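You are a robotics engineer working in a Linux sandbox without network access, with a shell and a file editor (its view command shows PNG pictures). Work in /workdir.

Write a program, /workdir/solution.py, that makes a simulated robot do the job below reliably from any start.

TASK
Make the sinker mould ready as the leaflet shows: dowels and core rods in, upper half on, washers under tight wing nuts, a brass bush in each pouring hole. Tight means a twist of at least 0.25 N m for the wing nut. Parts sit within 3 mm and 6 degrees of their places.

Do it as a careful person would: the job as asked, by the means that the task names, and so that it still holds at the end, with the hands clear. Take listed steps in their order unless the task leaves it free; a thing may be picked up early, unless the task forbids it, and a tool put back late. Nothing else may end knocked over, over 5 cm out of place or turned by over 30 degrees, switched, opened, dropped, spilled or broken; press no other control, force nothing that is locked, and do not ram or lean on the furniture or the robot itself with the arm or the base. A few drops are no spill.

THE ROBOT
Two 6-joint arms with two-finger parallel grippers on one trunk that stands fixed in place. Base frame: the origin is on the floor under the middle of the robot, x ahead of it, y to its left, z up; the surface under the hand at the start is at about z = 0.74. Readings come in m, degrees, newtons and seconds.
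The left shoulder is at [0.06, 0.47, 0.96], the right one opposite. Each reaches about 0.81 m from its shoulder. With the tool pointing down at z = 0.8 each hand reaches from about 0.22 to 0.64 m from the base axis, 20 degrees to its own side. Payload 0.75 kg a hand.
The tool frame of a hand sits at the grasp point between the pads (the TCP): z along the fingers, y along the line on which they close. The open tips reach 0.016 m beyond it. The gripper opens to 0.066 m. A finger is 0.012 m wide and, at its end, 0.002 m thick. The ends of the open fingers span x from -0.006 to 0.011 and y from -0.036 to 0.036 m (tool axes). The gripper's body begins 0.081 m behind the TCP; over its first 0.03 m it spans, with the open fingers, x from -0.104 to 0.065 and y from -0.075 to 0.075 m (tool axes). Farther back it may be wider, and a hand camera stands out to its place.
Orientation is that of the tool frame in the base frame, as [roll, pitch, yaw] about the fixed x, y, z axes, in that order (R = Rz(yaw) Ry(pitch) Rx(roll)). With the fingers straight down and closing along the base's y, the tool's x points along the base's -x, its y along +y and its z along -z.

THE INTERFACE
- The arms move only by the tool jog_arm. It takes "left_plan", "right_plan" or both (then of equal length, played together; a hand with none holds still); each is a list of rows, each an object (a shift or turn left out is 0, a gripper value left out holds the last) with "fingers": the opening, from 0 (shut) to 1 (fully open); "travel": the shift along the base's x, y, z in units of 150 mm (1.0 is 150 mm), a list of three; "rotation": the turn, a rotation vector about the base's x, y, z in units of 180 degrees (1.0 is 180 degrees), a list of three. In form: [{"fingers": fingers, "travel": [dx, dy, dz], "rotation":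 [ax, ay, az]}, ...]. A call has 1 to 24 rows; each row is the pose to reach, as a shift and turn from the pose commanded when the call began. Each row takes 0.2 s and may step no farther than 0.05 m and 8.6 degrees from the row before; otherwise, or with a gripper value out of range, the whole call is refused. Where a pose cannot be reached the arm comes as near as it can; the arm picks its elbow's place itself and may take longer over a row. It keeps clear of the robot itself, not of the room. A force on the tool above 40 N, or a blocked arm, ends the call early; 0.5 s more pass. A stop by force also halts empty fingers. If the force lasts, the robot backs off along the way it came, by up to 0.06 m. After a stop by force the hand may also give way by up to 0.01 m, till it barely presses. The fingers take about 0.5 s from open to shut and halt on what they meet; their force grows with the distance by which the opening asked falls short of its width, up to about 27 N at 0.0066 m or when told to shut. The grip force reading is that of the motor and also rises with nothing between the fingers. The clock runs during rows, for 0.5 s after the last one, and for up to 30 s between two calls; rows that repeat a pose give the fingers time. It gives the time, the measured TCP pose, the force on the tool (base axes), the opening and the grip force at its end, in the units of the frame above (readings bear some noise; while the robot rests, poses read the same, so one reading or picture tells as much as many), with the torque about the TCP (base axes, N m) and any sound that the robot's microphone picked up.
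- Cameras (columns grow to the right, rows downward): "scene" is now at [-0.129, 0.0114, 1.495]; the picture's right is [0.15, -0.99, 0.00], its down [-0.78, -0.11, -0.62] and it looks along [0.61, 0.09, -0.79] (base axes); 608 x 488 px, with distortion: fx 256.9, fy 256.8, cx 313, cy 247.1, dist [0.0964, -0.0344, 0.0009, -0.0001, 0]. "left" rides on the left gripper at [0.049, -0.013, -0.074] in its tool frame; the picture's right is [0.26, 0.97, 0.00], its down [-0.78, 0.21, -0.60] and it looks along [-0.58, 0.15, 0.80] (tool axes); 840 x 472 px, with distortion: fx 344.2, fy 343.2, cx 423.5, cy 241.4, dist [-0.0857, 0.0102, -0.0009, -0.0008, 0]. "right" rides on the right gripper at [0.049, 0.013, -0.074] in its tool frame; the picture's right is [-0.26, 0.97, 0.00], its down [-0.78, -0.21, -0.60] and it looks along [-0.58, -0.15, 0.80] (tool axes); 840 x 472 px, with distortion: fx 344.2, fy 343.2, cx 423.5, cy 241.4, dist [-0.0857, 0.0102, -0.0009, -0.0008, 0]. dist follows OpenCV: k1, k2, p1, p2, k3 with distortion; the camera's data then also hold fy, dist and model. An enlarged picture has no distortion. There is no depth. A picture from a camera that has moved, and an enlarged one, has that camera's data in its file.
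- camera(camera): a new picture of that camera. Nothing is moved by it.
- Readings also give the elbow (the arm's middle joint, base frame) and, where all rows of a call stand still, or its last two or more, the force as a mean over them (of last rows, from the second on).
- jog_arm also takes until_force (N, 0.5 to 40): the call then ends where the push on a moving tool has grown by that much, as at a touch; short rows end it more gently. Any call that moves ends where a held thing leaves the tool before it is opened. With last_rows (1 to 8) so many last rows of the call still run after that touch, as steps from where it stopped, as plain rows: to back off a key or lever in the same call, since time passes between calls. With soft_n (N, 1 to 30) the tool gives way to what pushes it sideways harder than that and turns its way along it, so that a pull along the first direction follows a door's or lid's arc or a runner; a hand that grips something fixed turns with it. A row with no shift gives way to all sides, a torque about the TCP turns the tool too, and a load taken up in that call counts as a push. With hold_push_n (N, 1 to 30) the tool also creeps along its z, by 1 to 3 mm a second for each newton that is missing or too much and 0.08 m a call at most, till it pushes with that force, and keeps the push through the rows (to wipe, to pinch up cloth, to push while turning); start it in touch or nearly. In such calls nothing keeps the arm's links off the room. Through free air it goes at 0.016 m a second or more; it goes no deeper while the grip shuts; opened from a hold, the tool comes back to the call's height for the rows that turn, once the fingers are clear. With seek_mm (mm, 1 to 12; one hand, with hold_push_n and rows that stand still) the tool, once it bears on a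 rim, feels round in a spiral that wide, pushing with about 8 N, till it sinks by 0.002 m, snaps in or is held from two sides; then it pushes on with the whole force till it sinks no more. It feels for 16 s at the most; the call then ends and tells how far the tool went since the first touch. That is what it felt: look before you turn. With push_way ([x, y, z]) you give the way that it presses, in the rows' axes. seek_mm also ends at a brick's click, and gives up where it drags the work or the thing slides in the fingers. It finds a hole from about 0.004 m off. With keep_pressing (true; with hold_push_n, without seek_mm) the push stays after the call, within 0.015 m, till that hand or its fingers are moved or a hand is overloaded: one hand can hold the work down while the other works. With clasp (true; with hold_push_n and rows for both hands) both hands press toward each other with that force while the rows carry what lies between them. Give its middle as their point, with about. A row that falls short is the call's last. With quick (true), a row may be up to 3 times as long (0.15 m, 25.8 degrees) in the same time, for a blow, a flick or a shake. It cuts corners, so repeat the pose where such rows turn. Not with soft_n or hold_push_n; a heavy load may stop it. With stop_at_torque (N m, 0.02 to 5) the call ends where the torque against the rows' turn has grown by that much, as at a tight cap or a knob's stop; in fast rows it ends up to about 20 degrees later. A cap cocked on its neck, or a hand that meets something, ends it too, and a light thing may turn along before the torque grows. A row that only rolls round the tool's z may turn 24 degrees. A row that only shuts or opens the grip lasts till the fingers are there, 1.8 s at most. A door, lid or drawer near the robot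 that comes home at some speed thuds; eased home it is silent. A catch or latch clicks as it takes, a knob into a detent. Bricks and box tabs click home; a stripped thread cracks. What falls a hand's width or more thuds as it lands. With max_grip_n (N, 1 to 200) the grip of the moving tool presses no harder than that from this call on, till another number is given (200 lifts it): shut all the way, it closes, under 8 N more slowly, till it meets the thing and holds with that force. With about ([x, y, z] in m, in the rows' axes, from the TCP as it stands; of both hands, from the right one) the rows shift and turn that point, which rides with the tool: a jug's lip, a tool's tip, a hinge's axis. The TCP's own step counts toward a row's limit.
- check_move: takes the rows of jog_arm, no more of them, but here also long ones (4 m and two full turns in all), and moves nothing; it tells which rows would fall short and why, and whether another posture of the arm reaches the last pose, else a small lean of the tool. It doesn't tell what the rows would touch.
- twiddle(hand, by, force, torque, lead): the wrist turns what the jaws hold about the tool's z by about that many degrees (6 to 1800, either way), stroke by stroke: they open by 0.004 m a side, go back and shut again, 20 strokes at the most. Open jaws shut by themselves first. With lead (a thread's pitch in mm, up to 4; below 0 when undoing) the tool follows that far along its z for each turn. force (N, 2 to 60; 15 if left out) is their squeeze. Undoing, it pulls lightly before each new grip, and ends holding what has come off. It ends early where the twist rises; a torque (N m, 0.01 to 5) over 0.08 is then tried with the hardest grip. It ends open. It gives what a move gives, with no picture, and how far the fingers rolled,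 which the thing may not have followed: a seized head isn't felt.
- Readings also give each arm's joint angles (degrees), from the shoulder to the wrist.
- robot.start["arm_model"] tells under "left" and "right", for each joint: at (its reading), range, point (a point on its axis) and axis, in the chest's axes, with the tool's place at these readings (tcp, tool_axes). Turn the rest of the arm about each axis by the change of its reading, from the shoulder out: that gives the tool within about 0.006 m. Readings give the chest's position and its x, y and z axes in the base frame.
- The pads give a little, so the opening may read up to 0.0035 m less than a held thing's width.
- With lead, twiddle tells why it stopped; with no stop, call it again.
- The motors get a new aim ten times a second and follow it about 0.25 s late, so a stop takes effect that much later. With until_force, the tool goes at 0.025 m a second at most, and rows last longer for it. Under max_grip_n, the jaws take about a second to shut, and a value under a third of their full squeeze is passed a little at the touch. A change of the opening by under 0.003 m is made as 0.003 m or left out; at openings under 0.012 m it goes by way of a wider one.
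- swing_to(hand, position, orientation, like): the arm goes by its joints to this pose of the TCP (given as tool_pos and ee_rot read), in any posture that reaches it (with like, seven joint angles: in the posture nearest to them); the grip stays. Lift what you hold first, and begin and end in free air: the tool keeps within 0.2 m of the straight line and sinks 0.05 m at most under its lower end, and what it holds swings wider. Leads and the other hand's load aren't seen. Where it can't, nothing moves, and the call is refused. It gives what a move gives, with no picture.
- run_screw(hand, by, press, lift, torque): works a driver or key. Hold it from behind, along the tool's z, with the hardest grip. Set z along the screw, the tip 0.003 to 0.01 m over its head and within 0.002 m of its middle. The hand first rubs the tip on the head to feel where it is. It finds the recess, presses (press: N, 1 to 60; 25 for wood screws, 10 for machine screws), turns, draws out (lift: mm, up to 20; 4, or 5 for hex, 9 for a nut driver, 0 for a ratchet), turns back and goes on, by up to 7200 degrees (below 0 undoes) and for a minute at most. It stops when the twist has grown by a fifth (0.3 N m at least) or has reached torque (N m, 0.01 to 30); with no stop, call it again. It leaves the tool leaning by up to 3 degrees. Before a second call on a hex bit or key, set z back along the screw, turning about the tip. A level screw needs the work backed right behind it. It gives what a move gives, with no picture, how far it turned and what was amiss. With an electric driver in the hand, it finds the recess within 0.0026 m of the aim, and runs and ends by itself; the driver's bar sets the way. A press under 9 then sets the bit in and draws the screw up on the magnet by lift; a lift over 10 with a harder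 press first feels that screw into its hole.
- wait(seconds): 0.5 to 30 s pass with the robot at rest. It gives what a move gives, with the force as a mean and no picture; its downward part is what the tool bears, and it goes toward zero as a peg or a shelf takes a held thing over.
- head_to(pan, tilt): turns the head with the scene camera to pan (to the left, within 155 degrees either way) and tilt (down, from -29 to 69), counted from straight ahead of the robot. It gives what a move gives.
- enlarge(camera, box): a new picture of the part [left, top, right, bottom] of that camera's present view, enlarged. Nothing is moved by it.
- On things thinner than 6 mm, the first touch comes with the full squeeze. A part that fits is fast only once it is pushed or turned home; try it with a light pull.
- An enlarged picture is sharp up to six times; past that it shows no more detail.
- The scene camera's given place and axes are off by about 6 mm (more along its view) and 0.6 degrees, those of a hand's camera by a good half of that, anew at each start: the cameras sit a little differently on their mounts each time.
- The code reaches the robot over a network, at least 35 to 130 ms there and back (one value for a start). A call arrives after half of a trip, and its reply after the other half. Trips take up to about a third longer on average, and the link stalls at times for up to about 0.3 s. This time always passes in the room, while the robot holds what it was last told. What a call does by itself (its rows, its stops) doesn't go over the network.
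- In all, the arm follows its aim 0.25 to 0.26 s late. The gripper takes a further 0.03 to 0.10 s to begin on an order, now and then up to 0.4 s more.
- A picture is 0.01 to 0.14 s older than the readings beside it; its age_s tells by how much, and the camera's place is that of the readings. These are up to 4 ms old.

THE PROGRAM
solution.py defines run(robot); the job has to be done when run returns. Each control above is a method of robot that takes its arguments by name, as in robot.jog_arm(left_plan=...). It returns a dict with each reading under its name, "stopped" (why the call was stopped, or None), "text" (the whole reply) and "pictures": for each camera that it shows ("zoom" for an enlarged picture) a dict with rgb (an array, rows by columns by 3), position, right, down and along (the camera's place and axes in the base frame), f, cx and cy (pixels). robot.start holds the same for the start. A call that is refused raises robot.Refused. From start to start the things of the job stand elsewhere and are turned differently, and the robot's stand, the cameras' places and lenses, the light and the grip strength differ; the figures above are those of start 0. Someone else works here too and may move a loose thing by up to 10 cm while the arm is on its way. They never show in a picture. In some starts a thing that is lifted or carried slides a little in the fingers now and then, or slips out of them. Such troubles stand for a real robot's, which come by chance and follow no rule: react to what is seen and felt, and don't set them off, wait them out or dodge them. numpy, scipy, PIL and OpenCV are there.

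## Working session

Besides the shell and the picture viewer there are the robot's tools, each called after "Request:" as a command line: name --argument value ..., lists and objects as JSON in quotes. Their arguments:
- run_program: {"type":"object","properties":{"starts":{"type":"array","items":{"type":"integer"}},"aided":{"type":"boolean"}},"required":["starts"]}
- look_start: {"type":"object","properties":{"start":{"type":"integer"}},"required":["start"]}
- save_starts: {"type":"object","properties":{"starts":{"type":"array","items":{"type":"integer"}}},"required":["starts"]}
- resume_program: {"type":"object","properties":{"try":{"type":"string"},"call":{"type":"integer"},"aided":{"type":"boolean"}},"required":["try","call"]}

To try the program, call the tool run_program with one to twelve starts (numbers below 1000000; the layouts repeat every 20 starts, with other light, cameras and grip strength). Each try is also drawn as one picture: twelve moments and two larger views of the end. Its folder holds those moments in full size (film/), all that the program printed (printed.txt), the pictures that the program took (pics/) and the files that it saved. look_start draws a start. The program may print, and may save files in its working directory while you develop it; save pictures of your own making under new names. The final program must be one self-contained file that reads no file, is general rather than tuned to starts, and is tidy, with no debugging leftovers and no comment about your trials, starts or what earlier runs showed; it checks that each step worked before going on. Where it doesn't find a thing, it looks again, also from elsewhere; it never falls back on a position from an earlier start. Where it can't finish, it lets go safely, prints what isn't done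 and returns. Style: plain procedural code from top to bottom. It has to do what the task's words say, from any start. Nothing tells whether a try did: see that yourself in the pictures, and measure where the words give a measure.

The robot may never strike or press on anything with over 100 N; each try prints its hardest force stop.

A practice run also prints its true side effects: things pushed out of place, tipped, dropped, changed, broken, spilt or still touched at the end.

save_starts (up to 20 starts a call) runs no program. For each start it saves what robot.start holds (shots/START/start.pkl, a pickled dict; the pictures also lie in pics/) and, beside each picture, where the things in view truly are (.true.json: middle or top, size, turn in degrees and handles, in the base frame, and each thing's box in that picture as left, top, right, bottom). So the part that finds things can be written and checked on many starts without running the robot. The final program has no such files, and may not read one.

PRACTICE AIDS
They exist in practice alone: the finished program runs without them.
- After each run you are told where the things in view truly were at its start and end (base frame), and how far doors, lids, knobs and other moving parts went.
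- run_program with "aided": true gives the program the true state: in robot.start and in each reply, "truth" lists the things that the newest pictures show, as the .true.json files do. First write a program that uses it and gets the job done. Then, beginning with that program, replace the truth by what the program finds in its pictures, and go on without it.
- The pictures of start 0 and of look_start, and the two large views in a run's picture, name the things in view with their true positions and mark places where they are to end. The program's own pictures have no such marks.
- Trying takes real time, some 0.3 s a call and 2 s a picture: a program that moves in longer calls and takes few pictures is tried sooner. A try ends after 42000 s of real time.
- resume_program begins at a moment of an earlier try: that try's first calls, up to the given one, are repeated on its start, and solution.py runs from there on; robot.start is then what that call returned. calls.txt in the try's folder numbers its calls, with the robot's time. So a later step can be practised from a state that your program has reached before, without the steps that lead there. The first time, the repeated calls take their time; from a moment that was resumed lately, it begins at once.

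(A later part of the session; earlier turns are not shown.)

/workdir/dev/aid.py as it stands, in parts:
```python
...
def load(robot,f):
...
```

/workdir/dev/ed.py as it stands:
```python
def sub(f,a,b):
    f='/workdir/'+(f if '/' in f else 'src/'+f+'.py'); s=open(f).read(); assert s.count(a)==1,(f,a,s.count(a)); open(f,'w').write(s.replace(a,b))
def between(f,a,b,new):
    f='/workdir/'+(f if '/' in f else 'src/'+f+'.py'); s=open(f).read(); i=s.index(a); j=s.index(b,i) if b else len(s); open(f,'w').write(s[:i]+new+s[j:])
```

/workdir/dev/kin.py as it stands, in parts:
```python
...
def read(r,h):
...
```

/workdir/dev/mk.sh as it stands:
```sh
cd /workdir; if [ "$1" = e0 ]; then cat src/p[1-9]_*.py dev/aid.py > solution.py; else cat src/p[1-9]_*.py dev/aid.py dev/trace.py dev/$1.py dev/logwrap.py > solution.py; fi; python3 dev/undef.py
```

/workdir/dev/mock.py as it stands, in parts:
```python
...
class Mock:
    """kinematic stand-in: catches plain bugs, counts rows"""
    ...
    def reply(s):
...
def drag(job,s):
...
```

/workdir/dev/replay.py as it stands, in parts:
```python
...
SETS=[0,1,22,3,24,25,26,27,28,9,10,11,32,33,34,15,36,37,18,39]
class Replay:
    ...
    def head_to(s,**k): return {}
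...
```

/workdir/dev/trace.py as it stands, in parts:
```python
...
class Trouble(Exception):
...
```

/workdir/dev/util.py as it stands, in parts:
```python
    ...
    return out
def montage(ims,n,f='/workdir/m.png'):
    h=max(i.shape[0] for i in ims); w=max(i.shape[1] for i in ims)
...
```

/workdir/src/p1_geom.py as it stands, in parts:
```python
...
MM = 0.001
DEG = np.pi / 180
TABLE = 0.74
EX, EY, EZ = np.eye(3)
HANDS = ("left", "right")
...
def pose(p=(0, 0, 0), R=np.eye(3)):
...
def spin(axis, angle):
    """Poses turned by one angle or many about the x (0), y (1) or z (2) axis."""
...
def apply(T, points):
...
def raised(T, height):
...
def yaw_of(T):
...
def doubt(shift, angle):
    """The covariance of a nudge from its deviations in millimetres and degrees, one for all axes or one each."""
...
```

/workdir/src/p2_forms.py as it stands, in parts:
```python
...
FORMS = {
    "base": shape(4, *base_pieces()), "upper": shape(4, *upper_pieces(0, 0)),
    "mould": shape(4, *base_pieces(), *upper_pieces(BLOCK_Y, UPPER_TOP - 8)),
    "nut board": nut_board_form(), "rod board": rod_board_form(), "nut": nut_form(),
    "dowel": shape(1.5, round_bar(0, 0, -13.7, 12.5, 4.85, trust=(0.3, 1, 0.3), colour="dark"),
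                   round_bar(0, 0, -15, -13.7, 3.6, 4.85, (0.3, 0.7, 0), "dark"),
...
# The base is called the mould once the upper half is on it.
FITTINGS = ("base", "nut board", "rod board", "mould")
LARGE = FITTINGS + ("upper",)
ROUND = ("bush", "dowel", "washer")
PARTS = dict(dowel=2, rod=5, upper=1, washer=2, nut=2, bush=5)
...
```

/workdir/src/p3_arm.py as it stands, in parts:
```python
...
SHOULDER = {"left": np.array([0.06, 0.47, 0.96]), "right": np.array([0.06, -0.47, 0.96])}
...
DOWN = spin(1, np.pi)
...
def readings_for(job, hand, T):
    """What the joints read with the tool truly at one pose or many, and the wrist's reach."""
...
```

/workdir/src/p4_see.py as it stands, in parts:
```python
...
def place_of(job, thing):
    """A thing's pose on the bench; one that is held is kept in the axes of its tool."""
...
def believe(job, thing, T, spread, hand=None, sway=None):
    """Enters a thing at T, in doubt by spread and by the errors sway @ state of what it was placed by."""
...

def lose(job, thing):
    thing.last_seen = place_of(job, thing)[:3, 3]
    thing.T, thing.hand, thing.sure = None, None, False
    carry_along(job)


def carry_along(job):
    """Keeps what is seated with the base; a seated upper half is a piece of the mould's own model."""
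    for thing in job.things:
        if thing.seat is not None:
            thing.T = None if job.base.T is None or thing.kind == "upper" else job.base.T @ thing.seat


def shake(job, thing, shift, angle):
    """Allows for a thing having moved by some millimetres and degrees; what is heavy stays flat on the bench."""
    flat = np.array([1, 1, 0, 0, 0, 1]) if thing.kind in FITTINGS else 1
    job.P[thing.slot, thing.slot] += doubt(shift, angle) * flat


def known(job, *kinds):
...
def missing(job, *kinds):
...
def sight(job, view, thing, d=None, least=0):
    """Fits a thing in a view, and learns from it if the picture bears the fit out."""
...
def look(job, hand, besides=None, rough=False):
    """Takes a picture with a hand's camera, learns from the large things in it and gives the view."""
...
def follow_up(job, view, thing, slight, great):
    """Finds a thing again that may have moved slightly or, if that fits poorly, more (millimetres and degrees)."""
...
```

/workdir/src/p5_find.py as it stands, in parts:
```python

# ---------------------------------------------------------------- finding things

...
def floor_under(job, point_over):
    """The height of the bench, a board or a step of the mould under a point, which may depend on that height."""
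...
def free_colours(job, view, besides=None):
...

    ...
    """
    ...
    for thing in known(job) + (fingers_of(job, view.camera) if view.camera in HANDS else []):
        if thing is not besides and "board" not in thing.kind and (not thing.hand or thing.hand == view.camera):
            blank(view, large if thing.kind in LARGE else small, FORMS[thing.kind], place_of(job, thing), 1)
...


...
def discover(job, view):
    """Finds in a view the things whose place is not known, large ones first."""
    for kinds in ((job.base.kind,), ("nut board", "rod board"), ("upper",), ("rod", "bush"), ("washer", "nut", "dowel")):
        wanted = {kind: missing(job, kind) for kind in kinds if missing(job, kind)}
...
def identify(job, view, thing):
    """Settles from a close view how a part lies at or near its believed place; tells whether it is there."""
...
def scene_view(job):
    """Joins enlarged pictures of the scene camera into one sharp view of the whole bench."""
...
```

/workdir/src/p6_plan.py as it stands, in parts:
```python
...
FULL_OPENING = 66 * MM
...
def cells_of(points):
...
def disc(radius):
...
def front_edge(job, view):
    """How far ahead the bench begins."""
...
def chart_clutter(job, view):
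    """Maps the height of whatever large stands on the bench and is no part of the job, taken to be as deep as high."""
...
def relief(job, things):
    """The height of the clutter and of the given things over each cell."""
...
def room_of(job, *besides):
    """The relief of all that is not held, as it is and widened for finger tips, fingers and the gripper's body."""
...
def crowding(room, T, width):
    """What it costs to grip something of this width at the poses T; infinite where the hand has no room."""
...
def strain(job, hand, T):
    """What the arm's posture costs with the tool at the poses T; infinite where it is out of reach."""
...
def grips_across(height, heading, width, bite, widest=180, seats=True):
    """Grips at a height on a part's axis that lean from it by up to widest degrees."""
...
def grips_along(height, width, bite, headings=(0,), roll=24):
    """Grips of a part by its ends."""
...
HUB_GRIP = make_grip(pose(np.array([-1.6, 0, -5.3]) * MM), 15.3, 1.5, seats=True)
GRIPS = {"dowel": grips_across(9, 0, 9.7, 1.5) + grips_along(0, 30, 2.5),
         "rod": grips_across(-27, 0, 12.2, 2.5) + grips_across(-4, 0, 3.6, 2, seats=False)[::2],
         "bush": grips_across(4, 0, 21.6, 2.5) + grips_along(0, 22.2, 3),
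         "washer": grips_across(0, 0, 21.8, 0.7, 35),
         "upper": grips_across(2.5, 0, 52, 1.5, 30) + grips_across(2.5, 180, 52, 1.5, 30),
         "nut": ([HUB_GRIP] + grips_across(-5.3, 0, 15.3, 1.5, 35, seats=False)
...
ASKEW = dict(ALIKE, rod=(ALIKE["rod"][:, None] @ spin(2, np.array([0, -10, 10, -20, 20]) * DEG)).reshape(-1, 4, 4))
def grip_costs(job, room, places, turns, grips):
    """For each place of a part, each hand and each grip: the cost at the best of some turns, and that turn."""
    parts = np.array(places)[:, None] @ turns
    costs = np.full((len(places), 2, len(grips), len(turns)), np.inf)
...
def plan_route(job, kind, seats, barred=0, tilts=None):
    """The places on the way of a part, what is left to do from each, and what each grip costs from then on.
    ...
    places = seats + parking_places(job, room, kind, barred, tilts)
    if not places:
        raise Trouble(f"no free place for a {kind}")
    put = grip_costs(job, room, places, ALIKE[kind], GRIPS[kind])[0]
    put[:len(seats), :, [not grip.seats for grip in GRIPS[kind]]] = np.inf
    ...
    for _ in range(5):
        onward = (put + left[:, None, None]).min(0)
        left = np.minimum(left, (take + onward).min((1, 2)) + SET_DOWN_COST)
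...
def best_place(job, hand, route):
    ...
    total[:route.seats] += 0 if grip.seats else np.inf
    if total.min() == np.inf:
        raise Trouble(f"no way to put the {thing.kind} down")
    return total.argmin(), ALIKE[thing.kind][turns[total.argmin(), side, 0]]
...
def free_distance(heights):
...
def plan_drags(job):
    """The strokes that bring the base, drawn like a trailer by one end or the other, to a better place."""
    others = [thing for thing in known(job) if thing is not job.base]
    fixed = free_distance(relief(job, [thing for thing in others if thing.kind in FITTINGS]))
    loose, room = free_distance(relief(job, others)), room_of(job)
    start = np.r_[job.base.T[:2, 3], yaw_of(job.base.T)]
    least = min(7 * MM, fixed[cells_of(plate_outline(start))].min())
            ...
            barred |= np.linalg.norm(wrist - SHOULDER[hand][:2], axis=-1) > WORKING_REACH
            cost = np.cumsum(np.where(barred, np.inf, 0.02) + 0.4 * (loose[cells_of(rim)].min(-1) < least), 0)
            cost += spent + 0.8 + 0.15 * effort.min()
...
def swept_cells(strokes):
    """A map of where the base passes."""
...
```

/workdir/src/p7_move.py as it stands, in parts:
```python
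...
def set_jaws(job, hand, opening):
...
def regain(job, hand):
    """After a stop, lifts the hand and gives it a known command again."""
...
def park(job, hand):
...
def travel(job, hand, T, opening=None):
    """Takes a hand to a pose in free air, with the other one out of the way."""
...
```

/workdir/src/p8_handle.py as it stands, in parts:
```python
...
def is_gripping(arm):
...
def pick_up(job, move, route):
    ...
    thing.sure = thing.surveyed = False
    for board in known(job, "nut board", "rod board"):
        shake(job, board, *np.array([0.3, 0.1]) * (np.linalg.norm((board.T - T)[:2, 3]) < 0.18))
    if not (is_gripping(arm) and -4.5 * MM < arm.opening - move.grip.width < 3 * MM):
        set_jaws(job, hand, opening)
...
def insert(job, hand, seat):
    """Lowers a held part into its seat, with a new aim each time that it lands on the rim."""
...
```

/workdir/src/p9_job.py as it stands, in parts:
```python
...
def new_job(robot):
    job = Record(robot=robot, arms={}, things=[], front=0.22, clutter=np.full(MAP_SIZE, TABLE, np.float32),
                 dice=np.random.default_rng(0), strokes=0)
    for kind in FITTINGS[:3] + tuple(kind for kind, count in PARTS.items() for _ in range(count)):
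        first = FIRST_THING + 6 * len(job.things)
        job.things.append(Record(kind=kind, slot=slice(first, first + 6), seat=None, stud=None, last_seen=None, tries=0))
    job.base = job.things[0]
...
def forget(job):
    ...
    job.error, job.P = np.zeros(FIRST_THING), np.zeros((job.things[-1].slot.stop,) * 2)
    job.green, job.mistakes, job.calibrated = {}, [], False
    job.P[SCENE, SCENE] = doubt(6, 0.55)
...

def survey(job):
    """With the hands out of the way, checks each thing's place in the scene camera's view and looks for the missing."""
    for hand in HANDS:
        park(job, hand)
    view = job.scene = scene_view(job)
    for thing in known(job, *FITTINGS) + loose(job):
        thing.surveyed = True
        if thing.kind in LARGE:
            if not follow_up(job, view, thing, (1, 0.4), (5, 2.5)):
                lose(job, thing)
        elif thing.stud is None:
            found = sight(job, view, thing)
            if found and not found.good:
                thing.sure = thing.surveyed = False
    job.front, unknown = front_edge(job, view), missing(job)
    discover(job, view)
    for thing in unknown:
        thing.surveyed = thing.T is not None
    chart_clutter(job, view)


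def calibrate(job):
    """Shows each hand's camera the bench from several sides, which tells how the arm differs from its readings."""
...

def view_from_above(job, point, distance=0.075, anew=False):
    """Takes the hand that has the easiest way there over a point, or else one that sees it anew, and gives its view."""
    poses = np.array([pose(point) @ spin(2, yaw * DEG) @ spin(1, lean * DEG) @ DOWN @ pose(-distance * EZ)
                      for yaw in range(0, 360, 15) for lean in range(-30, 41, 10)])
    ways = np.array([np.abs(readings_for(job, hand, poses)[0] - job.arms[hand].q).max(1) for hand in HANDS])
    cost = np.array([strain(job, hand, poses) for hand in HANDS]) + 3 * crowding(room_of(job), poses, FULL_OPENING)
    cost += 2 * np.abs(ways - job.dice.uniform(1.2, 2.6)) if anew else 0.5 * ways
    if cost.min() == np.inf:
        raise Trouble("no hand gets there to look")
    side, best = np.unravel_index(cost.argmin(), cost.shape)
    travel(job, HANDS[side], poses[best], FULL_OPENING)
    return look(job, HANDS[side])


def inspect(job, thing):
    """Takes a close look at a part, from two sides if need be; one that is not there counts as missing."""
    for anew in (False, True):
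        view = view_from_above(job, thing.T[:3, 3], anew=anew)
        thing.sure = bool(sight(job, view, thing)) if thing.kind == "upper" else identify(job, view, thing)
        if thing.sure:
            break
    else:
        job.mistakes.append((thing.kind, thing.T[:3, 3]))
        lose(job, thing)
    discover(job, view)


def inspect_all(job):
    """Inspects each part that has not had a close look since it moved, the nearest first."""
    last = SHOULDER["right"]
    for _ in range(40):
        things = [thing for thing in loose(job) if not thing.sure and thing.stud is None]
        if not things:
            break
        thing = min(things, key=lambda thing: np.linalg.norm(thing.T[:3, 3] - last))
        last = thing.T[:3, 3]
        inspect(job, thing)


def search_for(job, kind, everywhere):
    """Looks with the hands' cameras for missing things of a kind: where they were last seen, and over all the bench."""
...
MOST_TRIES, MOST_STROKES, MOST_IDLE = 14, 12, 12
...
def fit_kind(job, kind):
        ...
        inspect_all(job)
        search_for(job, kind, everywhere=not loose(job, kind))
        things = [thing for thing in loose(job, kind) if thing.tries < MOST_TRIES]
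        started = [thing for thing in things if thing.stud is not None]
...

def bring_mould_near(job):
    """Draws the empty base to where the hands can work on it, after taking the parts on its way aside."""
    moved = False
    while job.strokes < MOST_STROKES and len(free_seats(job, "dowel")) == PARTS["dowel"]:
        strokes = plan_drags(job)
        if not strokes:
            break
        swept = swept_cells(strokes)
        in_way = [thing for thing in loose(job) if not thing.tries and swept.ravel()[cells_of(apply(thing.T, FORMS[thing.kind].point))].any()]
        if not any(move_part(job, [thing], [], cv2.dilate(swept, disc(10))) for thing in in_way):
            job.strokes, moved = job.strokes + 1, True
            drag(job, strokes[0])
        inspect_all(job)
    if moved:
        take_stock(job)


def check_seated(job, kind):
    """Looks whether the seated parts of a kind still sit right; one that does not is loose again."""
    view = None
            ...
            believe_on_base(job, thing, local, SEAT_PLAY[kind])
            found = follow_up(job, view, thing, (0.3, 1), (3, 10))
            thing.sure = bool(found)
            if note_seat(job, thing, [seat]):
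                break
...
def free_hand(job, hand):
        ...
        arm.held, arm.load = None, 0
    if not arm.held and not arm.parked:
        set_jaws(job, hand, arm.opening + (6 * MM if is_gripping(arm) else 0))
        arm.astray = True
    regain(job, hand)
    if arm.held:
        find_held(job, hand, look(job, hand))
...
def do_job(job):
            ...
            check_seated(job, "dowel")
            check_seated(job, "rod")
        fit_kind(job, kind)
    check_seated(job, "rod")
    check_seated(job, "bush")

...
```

```bash
cd /workdir; python3 - <<'E'
import sys; sys.path.insert(0,'dev')
from ed import *
between('p4_see','def lose(','def shake(','''def lose(job, thing):
    """Counts a thing as missing, with a hint where to look for it first."""
    job.hints.append((thing.kind, place_of(job, thing)))
    thing.T, thing.hand, thing.sure, thing.surveyed = None, None, False, False
    carry_along(job)


def carry_along(job):
    """Keeps what is seated or on a stud with the base; a seated upper half is a piece of the mould's own model."""
    for thing in job.things:
        if thing.seat is not None:
            thing.T = None if job.base.T is None or thing.kind == "upper" else job.base.T @ thing.seat
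        elif thing.stud is not None and (thing.T is None or job.base.T is None):
            thing.T = None if job.base.T is None else raised(job.base.T @ thing.stud, 4 * MM)


''')
sub('p6_plan','parts = np.array(places)[:, None] @ turns','parts = np.reshape(places, (-1, 1, 4, 4)) @ turns')
sub('p6_plan','''    if not places:
        raise Trouble(f"no free place for a {kind}")
''','')
sub('p6_plan','onward = (put + left[:, None, None]).min(0)','onward = (put + left[:, None, None]).min(0, initial=np.inf)')
sub('p6_plan','if total.min() == np.inf:\n        raise Trouble(f"no way','if total.min(initial=np.inf) == np.inf:\n        raise Trouble(f"no way')
sub('p6_plan','''    others = [thing for thing in known(job) if thing is not job.base]
    fixed = free_distance(relief(job, [thing for thing in others if thing.kind in FITTINGS]))
    loose, room = free_distance(relief(job, others)), room_of(job)
''','''    fixed = free_distance(relief(job, known(job, *BOARDS)))
    movable, room = free_distance(relief(job, loose(job))), room_of(job)
''')
sub('p6_plan','0.4 * (loose[cells_of','0.4 * (movable[cells_of')
sub('p2_forms','''FITTINGS = ("base", "nut board", "rod board", "mould")
''','''BOARDS = ("nut board", "rod board")
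FITTINGS = ("base", *BOARDS, "mould")
''')
sub('p5_find','''((job.base.kind,), ("nut board", "rod board"), (''','''((job.base.kind,), BOARDS, (''')
sub('p5_find','''"board" not in thing.kind''','''thing.kind not in BOARDS''')
sub('p8_handle','''    for board in known(job, "nut board", "rod board"):
        shake(job, board, *np.array([0.3, 0.1]) * (np.linalg.norm((board.T - T)[:2, 3]) < 0.18))
''','''    for board in known(job, *BOARDS):
        if np.linalg.norm((board.T - T)[:2, 3]) < 0.18:
            shake(job, board, 0.3, 0.1)
''')
sub('p8_handle','known(job, "nut board", "rod board")','known(job, *BOARDS)')
sub('p9_job','strokes=0)','strokes=0, drawn_to=np.zeros(3))')
sub('p9_job','stud=None, last_seen=None, tries','stud=None, tries')
sub('p9_job','job.green, job.mistakes, job.calibrated = {}, [], False','job.green, job.hints, job.mistakes, job.calibrated = {}, [], [], False')
between('p9_job','def survey(','def calibrate(','''def survey(job):
    """With the hands out of the way, checks each thing's place in the scene camera's view and looks for the missing."""
    for hand in HANDS:
        park(job, hand)
    view = job.scene = scene_view(job)
    for thing in known(job, *LARGE):
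        if not follow_up(job, view, thing, (1, 0.4), (5, 2.5)):
            lose(job, thing)
    for thing in loose(job):
        found = thing.stud is None and sight(job, view, thing)
        if found and not found.good:
            lose(job, thing)
    job.front = front_edge(job, view)
    discover(job, view)
    chart_clutter(job, view)
    for thing in known(job):
        thing.surveyed = True


''')
between('p9_job','def view_from_above(','# ------','''def view_from_above(job, point, distance=0.075, anew=False):
    """Takes a hand over a point, by the easiest way or so as to see it anew, and gives its view if it gets there."""
    poses = np.array([pose(point) @ spin(2, yaw * DEG) @ spin(1, lean * DEG) @ DOWN @ pose(-distance * EZ)
                      for yaw in range(0, 360, 15) for lean in range(-30, 41, 10)])
    ways = np.array([np.abs(readings_for(job, hand, poses)[0] - job.arms[hand].q).max(1) for hand in HANDS])
    cost = np.array([strain(job, hand, poses) for hand in HANDS]) + 3 * crowding(room_of(job), poses, FULL_OPENING)
    cost += 2 * np.abs(ways - job.dice.uniform(1.2, 2.6)) if anew else 0.5 * ways
    if cost.min() == np.inf:
        return None
    side, best = np.unravel_index(cost.argmin(), cost.shape)
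    travel(job, HANDS[side], poses[best], FULL_OPENING)
    return look(job, HANDS[side])


def inspect(job, thing):
    """Takes a close look at a part, from two sides if need be; one that is not there counts as missing."""
    for anew in (False, True):
        view = view_from_above(job, thing.T[:3, 3], anew=anew)
        if view and (follow_up(job, view, thing, (1, 1), (5, 4)) if thing.kind == "upper" else identify(job, view, thing)):
            thing.sure = True
            break
    else:
        job.mistakes.append((thing.kind, thing.T[:3, 3]))
        thing.T, thing.surveyed = None, False
    if view:
        discover(job, view)


def inspect_all(job):
    """Inspects each part that has not had a close look since it moved, and the places where missing ones last were."""
    last = SHOULDER["right"]
    for _ in range(50):
        things = [thing for thing in loose(job) if not thing.sure and thing.stud is None]
        if things:
            thing = min(things, key=lambda thing: np.linalg.norm(thing.T[:3, 3] - last))
            last = thing.T[:3, 3]
            inspect(job, thing)
        elif job.hints:
            kind, T = job.hints.pop()
            T[2, 3] = floor_under(job, lambda _: T[:3, 3]) + 0.01
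            taken = any(np.linalg.norm((thing.T - T)[:2, 3]) < 0.01 for thing in loose(job, kind))
            if kind in PARTS and missing(job, kind) and not taken:
                believe(job, missing(job, kind)[0], T, doubt(5, 5))


def search_bench(job, kind):
    """Goes over the bench with the hands' cameras until nothing of a kind is missing."""
    job.mistakes = []
    for x, way in ((job.front + 0.08, 1), (job.front + 0.22, -1)):
        for y in np.arange(-0.52, 0.53, 0.13) * way:
            view = missing(job, kind) and view_from_above(job, np.array([x, y, TABLE + 0.02]), 0.11, anew=True)
            if view:
                discover(job, view)
                inspect_all(job)


def take_stock(job):
    survey(job)
    if not job.calibrated:
        calibrate(job)
    for thing in job.things[:3]:
        if thing.T is None:
            search_bench(job, thing.kind)
    if job.base.T is None:
        raise Trouble("the mould is not found")
    inspect_all(job)


''')
sub('p9_job','''        search_for(job, kind, everywhere=not loose(job, kind))
''','''        if not loose(job, kind):
            search_bench(job, kind)
''')
between('p9_job','def bring_mould_near(','def check_seated(','''def bring_mould_near(job):
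    """Draws the base to where the hands can work on it, after taking the parts on its way aside."""
    before = job.strokes
    while job.strokes < MOST_STROKES and np.linalg.norm(job.base.T[:3, 3] - job.drawn_to) > 0.02:
        strokes = plan_drags(job)
        if not strokes:
            job.drawn_to = job.base.T[:3, 3]
            break
        swept = swept_cells(strokes)
        in_way = [thing for thing in loose(job) if swept.ravel()[cells_of(apply(thing.T, FORMS[thing.kind].point))].any()]
        if not any(move_part(job, [thing], [], cv2.dilate(swept, disc(10))) for thing in in_way if not thing.tries):
            job.strokes += 1
            drag(job, strokes[0])
        inspect_all(job)
    if job.strokes > before:
        take_stock(job)


''')
sub('p9_job','''            found = follow_up(job, view, thing, (0.3, 1), (3, 10))
            thing.sure = bool(found)
''','''            thing.sure = not view or bool(follow_up(job, view, thing, (0.3, 1), (3, 10)))
''')
sub('p9_job','''    if not arm.held and not arm.parked:
        set_jaws(job, hand, arm.opening + (6 * MM if is_gripping(arm) else 0))
        arm.astray = True
    regain(job, hand)
''','''    if not arm.held and is_gripping(arm):
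        set_jaws(job, hand, arm.opening + 6 * MM)
    arm.astray |= not arm.parked
    regain(job, hand)
''')
sub('p9_job','''    check_seated(job, "rod")
    check_seated(job, "bush")''','''    check_seated(job, "bush")''')
E
bash dev/mk.sh e6; cat dev/undef.py; cat dev/replay.py; cat dev/mock.py
```

```text
import sys,dis,builtins; sys.path.insert(0,'/workdir')
import solution
def walk(c):
    for i in dis.get_instructions(c):
        if i.opname=='LOAD_GLOBAL' and not hasattr(solution,i.argval) and not hasattr(builtins,i.argval): print('UNDEFINED',i.argval,'in',c.co_name)
    for k in c.co_consts:
        if hasattr(k,'co_code'): walk(k)
walk(compile(open('/workdir/solution.py').read(),'s','exec'))
import sys,pickle,glob,os,time; sys.path.insert(0,'/workdir'); sys.path.insert(0,'/workdir/dev')
import solution
from solution import *
from util import session,rgb,montage,load as loadpic
SETS=[0,1,22,3,24,25,26,27,28,9,10,11,32,33,34,15,36,37,18,39]
class Replay:
    def __init__(s,n):
        s.P,s.L=session(f'/workdir/data/s{n}'); s.start=dict(s.L[0][2]); s.i=0; s.truth=s.start['truth']
    def head_to(s,**k): return {}
    def nxt(s,name):
        p=s.P[s.i]; s.i+=1; rgb(p); return dict(p['read'],pictures={name:p})
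    def camera(s,**k): return s.nxt('scene')
    def enlarge(s,**k): return s.nxt('zoom')
def errors(job,truth):
    out=[]
    for t in truth:
        k=NAMES.get(t['name']) or ('nut' if 'nut' in t['name'] and 'board' not in t['name'] else None)
        if not k: continue
        c=np.array(t['centre'])-(k=='base')*.03*EZ; c2=known(job,k)
        if not c2: out.append((k,np.full(3,999.),0,t['tilt'])); continue
        th=min(c2,key=lambda x:np.linalg.norm(x.T[:3,3]-c)); tilt=np.degrees(angle_between(th.T[:3,2],EZ))
        if k=='rod': tilt=abs(tilt-90); t=dict(t,tilt=0 if t['tilt']==90 else t['tilt'])
        if k in('base','upper'): tilt+=abs((yaw_of(th.T)/DEG-t['yaw']+180)%360-180)
        out.append((k,(th.T[:3,3]-c)*1e3,tilt,t['tilt']))
    return out
from replay import *
import solution as S
class Mock:
    """kinematic stand-in: catches plain bugs, counts rows"""
    def __init__(s,job): s.job=job; s.cmd={h:PARKED[h] for h in HANDS}; s.open={h:.066 for h in HANDS}; s.t=0; s.way={h:np.zeros(6) for h in HANDS}; s.q={h:joints_for(h,PARKED[h])[0] for h in HANDS}; s.width=0
    def reply(s):
        r=dict(stopped=None,text='')
        for h in HANDS:
            T=chain(h,s.q[h])[0]; r.update({h+'_tool_pos':T[:3,3],h+'_ee_rot':Rotation.from_matrix(T[:3,:3]).as_euler('xyz',degrees=True),h+'_opening':s.open[h],h+'_wrist_force':np.zeros(3)})
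        return r
    def goto(s,h,T):
        a,reach=joints_for(h,T); assert reach<.604,reach
        q=a-yielding(h,s.q[h],s.job.arms[h].load); s.q[h]=np.clip(s.q[h],q-FRICTION_LAG,q+FRICTION_LAG); s.cmd[h]=T
    def swing_to(s,hand,position,orientation,like): s.goto(hand,pose(position,Rotation.from_euler('xyz',orientation,degrees=True).as_matrix())); return s.reply()
    def jog_arm(s,left_plan=None,right_plan=None,**k):
        h='left' if left_plan else 'right'; T0=s.cmd[h]; s.t+=.7
        for r in left_plan or right_plan:
            s.goto(h,nudge(T0,np.r_[np.array(r['travel'])*.15,np.array(r['rotation'])*np.pi])); s.t+=.2
            if 'fingers' in r: s.open[h]=r['fingers']*.066 or s.width
        return s.reply()
S.look=lambda *a,**k:None; S.follow_up=lambda *a:True; S.identify=lambda *a:True; S.sight=lambda *a:None
gp=S.grip_pose
def grip_pose(job,m): job.robot.width=m.grip.width; return gp(job,m)
S.grip_pose=grip_pose
dr=S.drag; S.yielding=lambda h,q,l,p=None: yielding(h,q,l)
def drag(job,s):
    job.robot.width=.052; dr(job,s); job.base.T=pose([*s.states[-1][:2],TABLE])@spin(2,s.states[-1][2]); out.append('D')
S.drag=drag
pu=S.pick_up
def pick_up(job,m,r):
    out.append(f"{m.thing.kind[0]}{m.hand[0]}{[g is m.grip for g in GRIPS[m.thing.kind]].index(True)}({m.effort:.0f}/{m.cost:.0f})")
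    if len(out)>45: raise Trouble('loop')
    return pu(job,m,r)
S.pick_up=pick_up
S.screw_down=lambda job,h,seat: glide(job,h,raised(tool_of(job,h),-misfit(job,job.arms[h].held,job.base.T@seat)[1]))
S.is_seated=lambda *a:True
for n in [int(a) for a in sys.argv[1:]] or SETS:
    r=Replay(n); job=new_job(r); old=pickle.load(open(f'/workdir/data/s{n}/job.pkl','rb')); job.clutter,job.front,job.scene=old.clutter,old.front,None
    job.clutter=np.where(job.clutter<TABLE-.001,job.clutter,cv2.morphologyEx(job.clutter,cv2.MORPH_CLOSE,np.ones((1,41))))
    for a,b in zip(job.things,old.things): a.T=b.T
    job.robot=Mock(job); out=[]; t=time.time()
    for h in HANDS: swing(job,h,joints_for(h,PARKED[h])[0]); job.arms[h].parked=True; job.arms[h].bias=np.zeros(6)
    calibrate(job); bring_mould_near(job)
    for kind in PARTS:
        try: fit_kind(job,kind)
        except Trouble as e:
            out.append(f'<<{e}>>')
            for h in HANDS:
                if job.arms[h].held: job.arms[h].held.T=None; job.arms[h].held=None
    print(n,'cpu',round(time.time()-t),'sim',round(job.robot.t),' '.join(out),flush=True)
```

```bash
cd /workdir; python3 - <<'E'
s=open('dev/mock.py').read()
s=s.replace("h+'_wrist_force':np.zeros(3)}","h+'_wrist_force':np.zeros(3),h+'_moment':np.array([0,0,.7])}")
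s=s.replace("    def reply(s):","    Refused=KeyError\n    def head_to(s,**k): pass\n    def reply(s):")
s=s.replace("np.array(r['travel'])","np.array(r.get('travel',[0,0,0]))")
s=s.replace("S.look=lambda *a,**k:None;","S.look=lambda *a,**k:True; S.glance=S.look; S.discover=S.chart_clutter=lambda *a:None; S.survey=lambda job:[park(job,h) for h in HANDS];")
s=s[:s.index("S.screw_down")]+'''
def on_stud(job,hand,nut,vague=False):
    nut.T=raised(nut.T,-.002); return (nut.T-job.base.T@nut.stud)[2,3]
S.on_stud=on_stud
tw=S.twist
def twist(job,h): tw(job,h); return any(t.stud is not None and t.seat is None and (t.T-job.base.T@t.stud)[2,3]<.002 for t in job.things)
S.twist=twist; S.tighten=lambda *a:True; S.MOST_IDLE=3; S.forget=lambda job:None
for n in [int(a) for a in sys.argv[1:]] or SETS:
    r=Replay(n); S.forget=forget; job=new_job(r); S.forget=lambda job:None; old=pickle.load(open(f'/workdir/data/s{n}/job.pkl','rb')); job.clutter,job.front,job.scene=old.clutter,old.front,None
    job.clutter=np.where(job.clutter<TABLE-.001,job.clutter,cv2.morphologyEx(job.clutter,cv2.MORPH_CLOSE,np.ones((1,41))))
    for a,b in zip(job.things,old.things): a.T=b.T
    job.robot=Mock(job); out=[]; t=time.time()
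    S.new_job=lambda r:job; S.run(job.robot)
    print(n,'cpu',round(time.time()-t),'sim',round(job.robot.t),' '.join(out),flush=True)
'''
open('dev/mock.py','w').write(s)
E
bash dev/mk.sh e0; cd dev; (timeout 500 python3 mock.py 0 2>&1 | tail -12 &  timeout 500 python3 mock.py 27 2>&1 | tail -12; wait)
```

```text
no grip for a dowel
no grip for a dowel
no grip for a dowel
no grip for a dowel
Not in place: 1 dowel, 5 rod, 1 upper, 2 washer, 2 nut, 5 bush
27 cpu 24 sim 225 D D D dr37(0/0) nr20(1/1)
The mould is ready.
0 cpu 40 sim 619 D dr36(0/0) dr41(1/2) rl54(0/1) rl19(0/1) rl18(0/1) rl20(0/1) rl21(1/2) ur5(0/0) wr7(0/1) wr11(1/5) nr23(0/31) nr0(0/0) nr19(1/32) nl0(0/1) bl36(0/0) bl37(0/0) bl37(1/1) bl27(2/4) bl56(0/10) bl28(3/4)
```

```bash
cd /workdir/dev; cat > t7.py <<'E'
import sys
sys.argv=['x','27']
src=open('mock.py').read().replace("S.run(job.robot)","S.MOST_IDLE=1; S.run(job.robot)")
exec(src)
print([(t.kind,(t.T[:3,3]*1e3).round().tolist(),t.T[2,:3].round(2).tolist(),round(yaw_of(t.T)/DEG)) for t in known(job)],job.front)
th=loose(job,'dowel')[0]
route=plan_route(job,'dowel',[job.base.T@s for s in free_seats(job,'dowel')])
c,_=grip_costs(job,room_of(job,th),[th.T],ASKEW['dowel'],GRIPS['dowel'])
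print(c[0].round(1)); print(route.onward.round(1))
h=room_of(job).plain; im=np.clip((h-TABLE)*4000,0,255).astype(np.uint8)[::-1,::-1]; cv2.imwrite('/workdir/m.png',cv2.resize(im[80:350,100:726],None,fx=2,fy=2))
E
python3 t7.py
```

```text
no grip for a dowel
no grip for a dowel
Not in place: 1 dowel, 5 rod, 1 upper, 2 washer, 2 nut, 5 bush
27 cpu 16 sim 209 D D D dr37(0/0) nr20(1/1)
[('base', [411.0, 22.0, 740.0], [0.0, 0.0, 1.0], 42), ('nut board', [492.0, -217.0, 740.0], [-0.0, -0.0, 1.0], -90), ('rod board', [487.0, 373.0, 740.0], [0.0, -0.0, 1.0], -90), ('dowel', [368.0, -305.0, 744.0], [0.0, 0.99, -0.14], 60), ('dowel', [323.0, -14.0, 772.0], [0.0, 0.0, 1.0], 82), ('rod', [390.0, 203.0, 748.0], [0.05, 0.98, -0.18], 1), ('rod', [442.0, 373.0, 758.0], [0.02, 1.0, -0.0], 91), ('rod', [441.0, 465.0, 758.0], [0.05, 1.0, 0.0], 91), ('rod', [442.0, 327.0, 758.0], [0.03, 1.0, -0.0], 91), ('rod', [356.0, 395.0, 747.0], [-0.07, 1.0, 0.07], -158), ('upper', [557.0, -217.0, 759.0], [0.0, -0.01, 1.0], -90), ('washer', [431.0, -129.0, 754.0], [0.07, 0.03, 1.0], 0), ('washer', [431.0, -190.0, 755.0], [0.05, 0.01, 1.0], 0), ('nut', [350.0, -140.0, 748.0], [0.0, 1.0, 0.0], 60), ('nut', [375.0, -200.0, 750.0], [-0.33, 0.92, 0.21], 108), ('bush', [595.0, 469.0, 763.0], [0.02, 0.05, 1.0], -1), ('bush', [555.0, 375.0, 762.0], [-0.06, -0.03, 1.0], 0), ('bush', [556.0, 283.0, 762.0], [-0.08, -0.03, 1.0], 0), ('bush', [459.0, 424.0, 762.0], [-0.05, 0.06, 1.0], -1), ('bush', [556.0, 329.0, 762.0], [-0.07, -0.02, 1.0], 1)] 0.29200000000000004
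[[inf inf inf inf inf inf inf inf inf inf inf inf inf inf inf inf inf inf inf inf inf inf inf inf inf inf inf inf inf inf inf inf inf inf inf inf inf inf inf inf inf inf inf inf inf inf inf inf inf
  inf inf inf inf inf inf inf inf inf inf inf inf inf inf inf inf inf inf inf inf inf inf inf inf inf]
 [inf inf inf inf inf inf inf inf inf inf inf inf inf inf inf inf inf inf inf inf inf inf inf inf inf inf inf inf inf inf inf inf inf inf inf inf inf inf inf inf inf inf inf inf inf inf inf inf inf
  inf inf inf inf inf inf inf inf inf inf inf inf inf inf inf inf inf inf inf inf inf inf inf inf inf]]
[[ inf  inf  inf  inf  inf  inf  inf 14.  13.2 12.5 11.8 11.2 10.7 10.4 10.2 10.   9.8  9.7  9.6  9.7  9.7  9.8 10.  10.2 10.5  3.2  2.7  2.2  1.7  1.4  1.   0.8  0.5  0.3  0.2  0.1  0.2  0.2  0.3
   0.4  0.6  0.8  1.   1.3  1.7  2.1  2.5  3.  10.7 10.4 10.1 10.   9.8  9.8  9.7  9.7  9.8  9.9 10.1 10.3 10.5 11.  11.6 12.9  inf  inf  inf  inf  inf  inf  inf  inf  9.6  9.6]
 [ inf  inf  inf  inf  inf  inf  inf 14.2 13.4 12.7 12.  11.3 10.7 10.4 10.1 10.3 10.3 10.2 10.2 10.1 10.2 10.3 10.5 10.7 10.9  3.7  3.4  3.   2.8  2.9  6.1  5.8  5.6  5.4  5.8  6.   6.   6.   5.8
   5.6  5.7  5.9  6.2  3.   2.8  3.3  3.4  3.6 10.7 10.4 10.1 10.4 10.4 10.3 10.3 10.3 10.3 10.5 10.6 10.7 10.8 11.3 12.2 13.3 17.5  inf  inf  inf  inf  inf  inf  inf 10.1 10.2]]
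```

View /workdir/m.png

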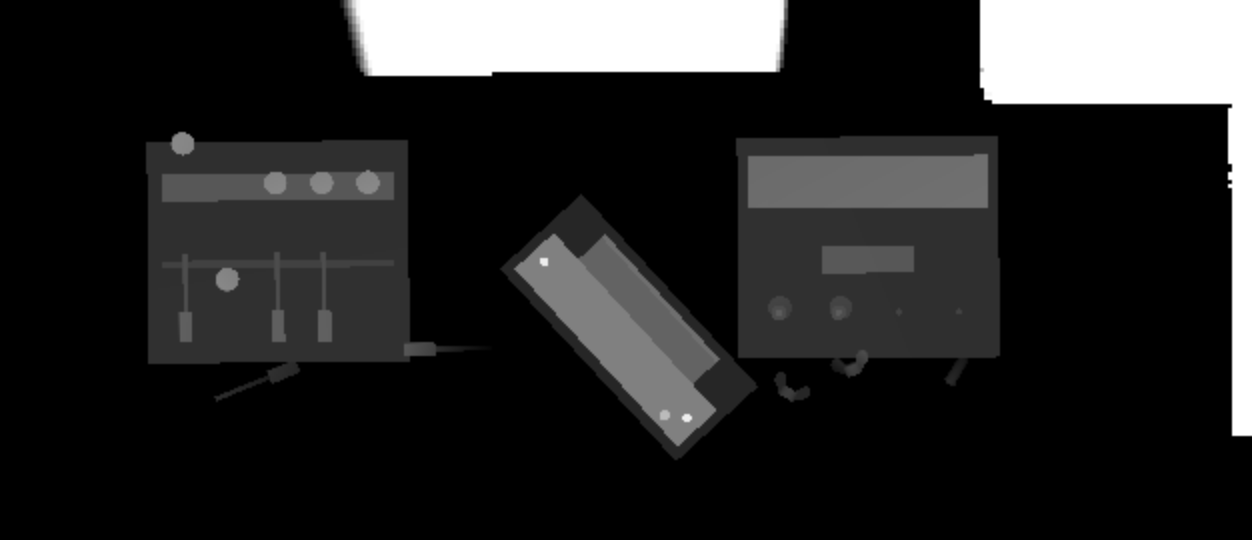

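```bash
cd /workdir; python3 - <<'E'
import sys; sys.path.insert(0,'dev')
from ed import *
sub('p6_plan','''GRIPS = {"dowel": grips_across(9, 0, 9.7, 1.5) + grips_along(0, 30, 2.5),
''','''GRIPS = {"dowel": (grips_across(9, 0, 9.7, 1.5) + grips_along(0, 30, 2.5)
                   + grips_across(-1, 0, 9.7, 1.5, seats=False)[::3] + grips_across(-9, 0, 9.7, 1.5, seats=False)[::3]),
''')
E
bash dev/mk.sh e6
```

```text
(no output)
```

Request:
run_program --starts '[100,107,109,112]' --aided true

```text
start 100: the program ran to its end; ended at 1892 s after 1202 calls; force stops 0; side effects: none; picture: runs/033_start100/film.png
truly, at the start (base frame, m): sinker mould base middle [0.445, 0.026, 0.77], turned 43.0 degrees; core rod middle [0.491, 0.478, 0.746], turned 18.0 degrees; brass sprue bush middle [0.304, 0.347, 0.751], turned -91.0 degrees; core rod middle [0.394, 0.361, 0.758], turned -90.0 degrees; brass sprue bush middle [0.355, 0.472, 0.751], turned -179.0 degrees; core rod middle [0.394, 0.315, 0.758], turned -90.0 degrees; brass sprue bush middle [0.505, 0.315, 0.765], turned -90.0 degrees; core rod middle [0.394, 0.269, 0.758], turned -90.0 degrees; brass sprue bush middle [0.382, 0.416, 0.763], turned -97.0 degrees; core rod middle [0.394, 0.223, 0.758], turned -90.0 degrees; brass sprue bush middle [0.318, 0.294, 0.751], turned -61.0 degrees; upper mould half middle [0.505, -0.275, 0.76], turned -90.0 degrees; steel dowel middle [0.32, -0.318, 0.755], turned 95.0 degrees; thick washer middle [0.375, -0.185, 0.761], turned -90.0 degrees; steel dowel middle [0.455, -0.308, 0.767], turned 59.0 degrees; thick washer middle [0.375, -0.245, 0.761], turned -90.0 degrees
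truly, at the end (base frame, m): sinker mould base middle [0.347, 0.015, 0.77], turned 66.0 degrees; core rod middle [0.317, -0.046, 0.772], turned -24.0 degrees; brass sprue bush middle [0.459, 0.267, 0.763], turned -120.0 degrees; core rod middle [0.358, 0.048, 0.772], turned 66.0 degrees; brass sprue bush middle [0.355, 0.472, 0.751], turned -179.0 degrees; core rod middle [0.331, -0.015, 0.772], turned 66.0 degrees; brass sprue bush middle [0.505, 0.315, 0.765], turned -90.0 degrees; core rod middle [0.344, 0.017, 0.772], turned 66.0 degrees; brass sprue bush middle [0.382, 0.416, 0.763], turned -97.0 degrees; core rod middle [0.372, 0.079, 0.772], turned 66.0 degrees; brass sprue bush middle [0.46, 0.209, 0.763], turned -43.0 degrees; upper mould half middle [0.332, 0.023, 0.786], turned 66.0 degrees; thick washer middle [0.375, -0.185, 0.761], turned -90.0 degrees; thick washer middle [0.45, -0.11, 0.742], turned -73.0 degrees; wing nut middle [0.374, -0.38, 0.76], turned -70.0 degrees; wing nut middle [0.286, -0.255, 0.748], turned 176.0 degrees

start 107: the program ran to its end; ended at 3213 s after 2033 calls; force stops 0; side effects: none; picture: runs/033_start107/film.png
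truly, at the start (base frame, m): sinker mould base middle [0.508, 0.013, 0.77], turned 13.0 degrees; core rod middle [0.444, 0.457, 0.758], turned -90.0 degrees; brass sprue bush middle [0.461, 0.415, 0.763], turned -159.0 degrees; core rod middle [0.359, 0.388, 0.746], turned 18.0 degrees; brass sprue bush middle [0.598, 0.459, 0.763], turned -165.0 degrees; core rod middle [0.444, 0.365, 0.758], turned -90.0 degrees; brass sprue bush middle [0.555, 0.365, 0.765], turned -90.0 degrees; core rod middle [0.444, 0.319, 0.758], turned -90.0 degrees; brass sprue bush middle [0.555, 0.319, 0.765], turned -90.0 degrees; core rod middle [0.389, 0.196, 0.751], turned -178.0 degrees; brass sprue bush middle [0.555, 0.273, 0.765], turned -90.0 degrees; upper mould half middle [0.555, -0.225, 0.76], turned -90.0 degrees; steel dowel middle [0.358, -0.307, 0.755], turned 67.0 degrees; thick washer middle [0.425, -0.135, 0.761], turned -90.0 degrees; steel dowel middle [0.445, -0.241, 0.767], turned 33.0 degrees; thick washer middle [0.425, -0.195, 0.761], turned -90.0 degrees
truly, at the end (base frame, m): sinker mould base middle [0.442, 0.05, 0.77], turned 48.0 degrees; core rod middle [0.485, 0.103, 0.772], turned 48.0 degrees; brass sprue bush middle [0.461, 0.415, 0.763], turned -159.0 degrees; core rod middle [0.462, 0.078, 0.772], turned 48.0 degrees; brass sprue bush middle [0.598, 0.459, 0.763], turned -165.0 degrees; core rod middle [0.416, 0.028, 0.772], turned 48.0 degrees; brass sprue bush middle [0.555, 0.365, 0.765], turned -90.0 degrees; core rod middle [0.394, 0.002, 0.772], turned 48.0 degrees; brass sprue bush middle [0.555, 0.319, 0.765], turned -90.0 degrees; core rod middle [0.439, 0.052, 0.772], turned 48.0 degrees; brass sprue bush middle [0.555, 0.273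, 0.765], turned -90.0 degrees; upper mould half middle [0.429, 0.062, 0.78], turned 49.0 degrees; thick washer middle [0.499, 0.141, 0.79], turned -91.0 degrees; steel dowel middle [0.359, 0.005, 0.772], turned 81.0 degrees; thick washer middle [0.358, -0.018, 0.79], turned -71.0 degrees; wing nut middle [0.358, -0.017, 0.803], turned 77.0 degrees

start 109: the program ran to its end; ended at 1946 s after 1280 calls; force stops 0; side effects: none; picture: runs/033_start109/film.png
truly, at the start (base frame, m): sinker mould base middle [0.431, 0.075, 0.77], turned 160.0 degrees; core rod middle [0.356, 0.469, 0.758], turned 117.0 degrees; brass sprue bush middle [0.426, 0.414, 0.768], turned 100.0 degrees; core rod middle [0.437, 0.28, 0.758], turned 91.0 degrees; brass sprue bush middle [0.472, 0.432, 0.763], turned -48.0 degrees; core rod middle [0.393, 0.363, 0.758], turned -88.0 degrees; brass sprue bush middle [0.504, 0.368, 0.765], turned -88.0 degrees; core rod middle [0.395, 0.317, 0.758], turned -88.0 degrees; brass sprue bush middle [0.532, 0.471, 0.763], turned 78.0 degrees; core rod middle [0.449, 0.51, 0.746], turned 3.0 degrees; brass sprue bush middle [0.359, 0.271, 0.763], turned 6.0 degrees; upper mould half middle [0.505, -0.225, 0.76], turned -90.0 degrees; steel dowel middle [0.343, -0.327, 0.767], turned -174.0 degrees; thick washer middle [0.375, -0.135, 0.761], turned -90.0 degrees; steel dowel middle [0.41, -0.291, 0.767], turned 27.0 degrees; thick washer middle [0.375, -0.195, 0.761], turned -90.0 degrees
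truly, at the end (base frame, m): sinker mould base middle [0.361, 0.055, 0.77], turned 127.0 degrees; core rod middle [0.316, 0.106, 0.772], turned 128.0 degrees; brass sprue bush middle [0.426, 0.414, 0.768], turned 100.0 degrees; core rod middle [0.356, 0.052, 0.772], turned 128.0 degrees; brass sprue bush middle [0.472, 0.432, 0.763], turned -48.0 degrees; core rod middle [0.399, -0.001, 0.772], turned 127.0 degrees; brass sprue bush middle [0.504, 0.368, 0.765], turned -88.0 degrees; core rod middle [0.336, 0.079, 0.772], turned 126.0 degrees; brass sprue bush middle [0.532, 0.471, 0.763], turned 78.0 degrees; core rod middle [0.378, 0.025, 0.772], turned -144.0 degrees; brass sprue bush middle [0.417, 0.29, 0.762], turned -2.0 degrees; upper mould half middle [0.347, 0.045, 0.786], turned 127.0 degrees; steel dowel middle [0.389, -0.035, 0.772], turned -44.0 degrees; thick washer middle [0.523, -0.232, 0.754], turned -112.0 degrees; thick washer middle [0.375, -0.195, 0.761], turned -90.0 degrees; wing nut middle [0.568, -0.267, 0.748], turned 51.0 degrees

start 112: the program ran to its end; ended at 1356 s after 1079 calls; force stops 0; side effects: none; picture: runs/033_start112/film.png
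truly, at the start (base frame, m): sinker mould base middle [0.449, -0.074, 0.77], turned -10.0 degrees; core rod middle [0.455, 0.39, 0.758], turned -37.0 degrees; brass sprue bush middle [0.562, 0.138, 0.763], turned -175.0 degrees; core rod middle [0.355, 0.382, 0.746], turned 152.0 degrees; brass sprue bush middle [0.63, 0.365, 0.751], turned -89.0 degrees; core rod middle [0.444, 0.265, 0.758], turned -90.0 degrees; brass sprue bush middle [0.555, 0.265, 0.765], turned -90.0 degrees; core rod middle [0.444, 0.219, 0.758], turned -90.0 degrees; brass sprue bush middle [0.423, 0.302, 0.763], turned 148.0 degrees; core rod middle [0.444, 0.173, 0.758], turned -90.0 degrees; brass sprue bush middle [0.529, 0.175, 0.763], turned -172.0 degrees; upper mould half middle [0.561, -0.326, 0.76], turned -90.0 degrees; steel dowel middle [0.416, -0.408, 0.767], turned -28.0 degrees; thick washer middle [0.431, -0.235, 0.761], turned -90.0 degrees; steel dowel middle [0.366, -0.346, 0.755], turned -84.0 degrees; thick washer middle [0.431, -0.295, 0.761], turned -90.0 degrees
truly, at the end (base frame, m): sinker mould base middle [0.358, -0.015, 0.77], turned -93.0 degrees; core rod middle [0.362, -0.015, 0.772], turned -94.0 degrees; brass sprue bush middle [0.374, -0.051, 0.791], turned 151.0 degrees; core rod middle [0.361, -0.049, 0.772], turned -93.0 degrees; brass sprue bush middle [0.371, -0.085, 0.791], turned -105.0 degrees; core rod middle [0.358, -0.083, 0.772], turned -93.0 degrees; brass sprue bush middle [0.38, 0.051, 0.791], turned -133.0 degrees; core rod middle [0.367, 0.053, 0.772], turned -94.0 degrees; brass sprue bush middle [0.378, 0.018, 0.791], turned 119.0 degrees; core rod middle [0.365, 0.019, 0.772], turned -93.0 degrees; brass sprue bush middle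 [0.376, -0.017, 0.791], turned 153.0 degrees; upper mould half middle [0.376, -0.016, 0.78], turned -94.0 degrees; steel dowel middle [0.385, -0.106, 0.772], turned 8.0 degrees; thick washer middle [0.369, -0.121, 0.79], turned -69.0 degrees; steel dowel middle [0.396, 0.072, 0.772], turned 139.0 degrees; thick washer middle [0.382, 0.09, 0.79], turned -173.0 degrees
```

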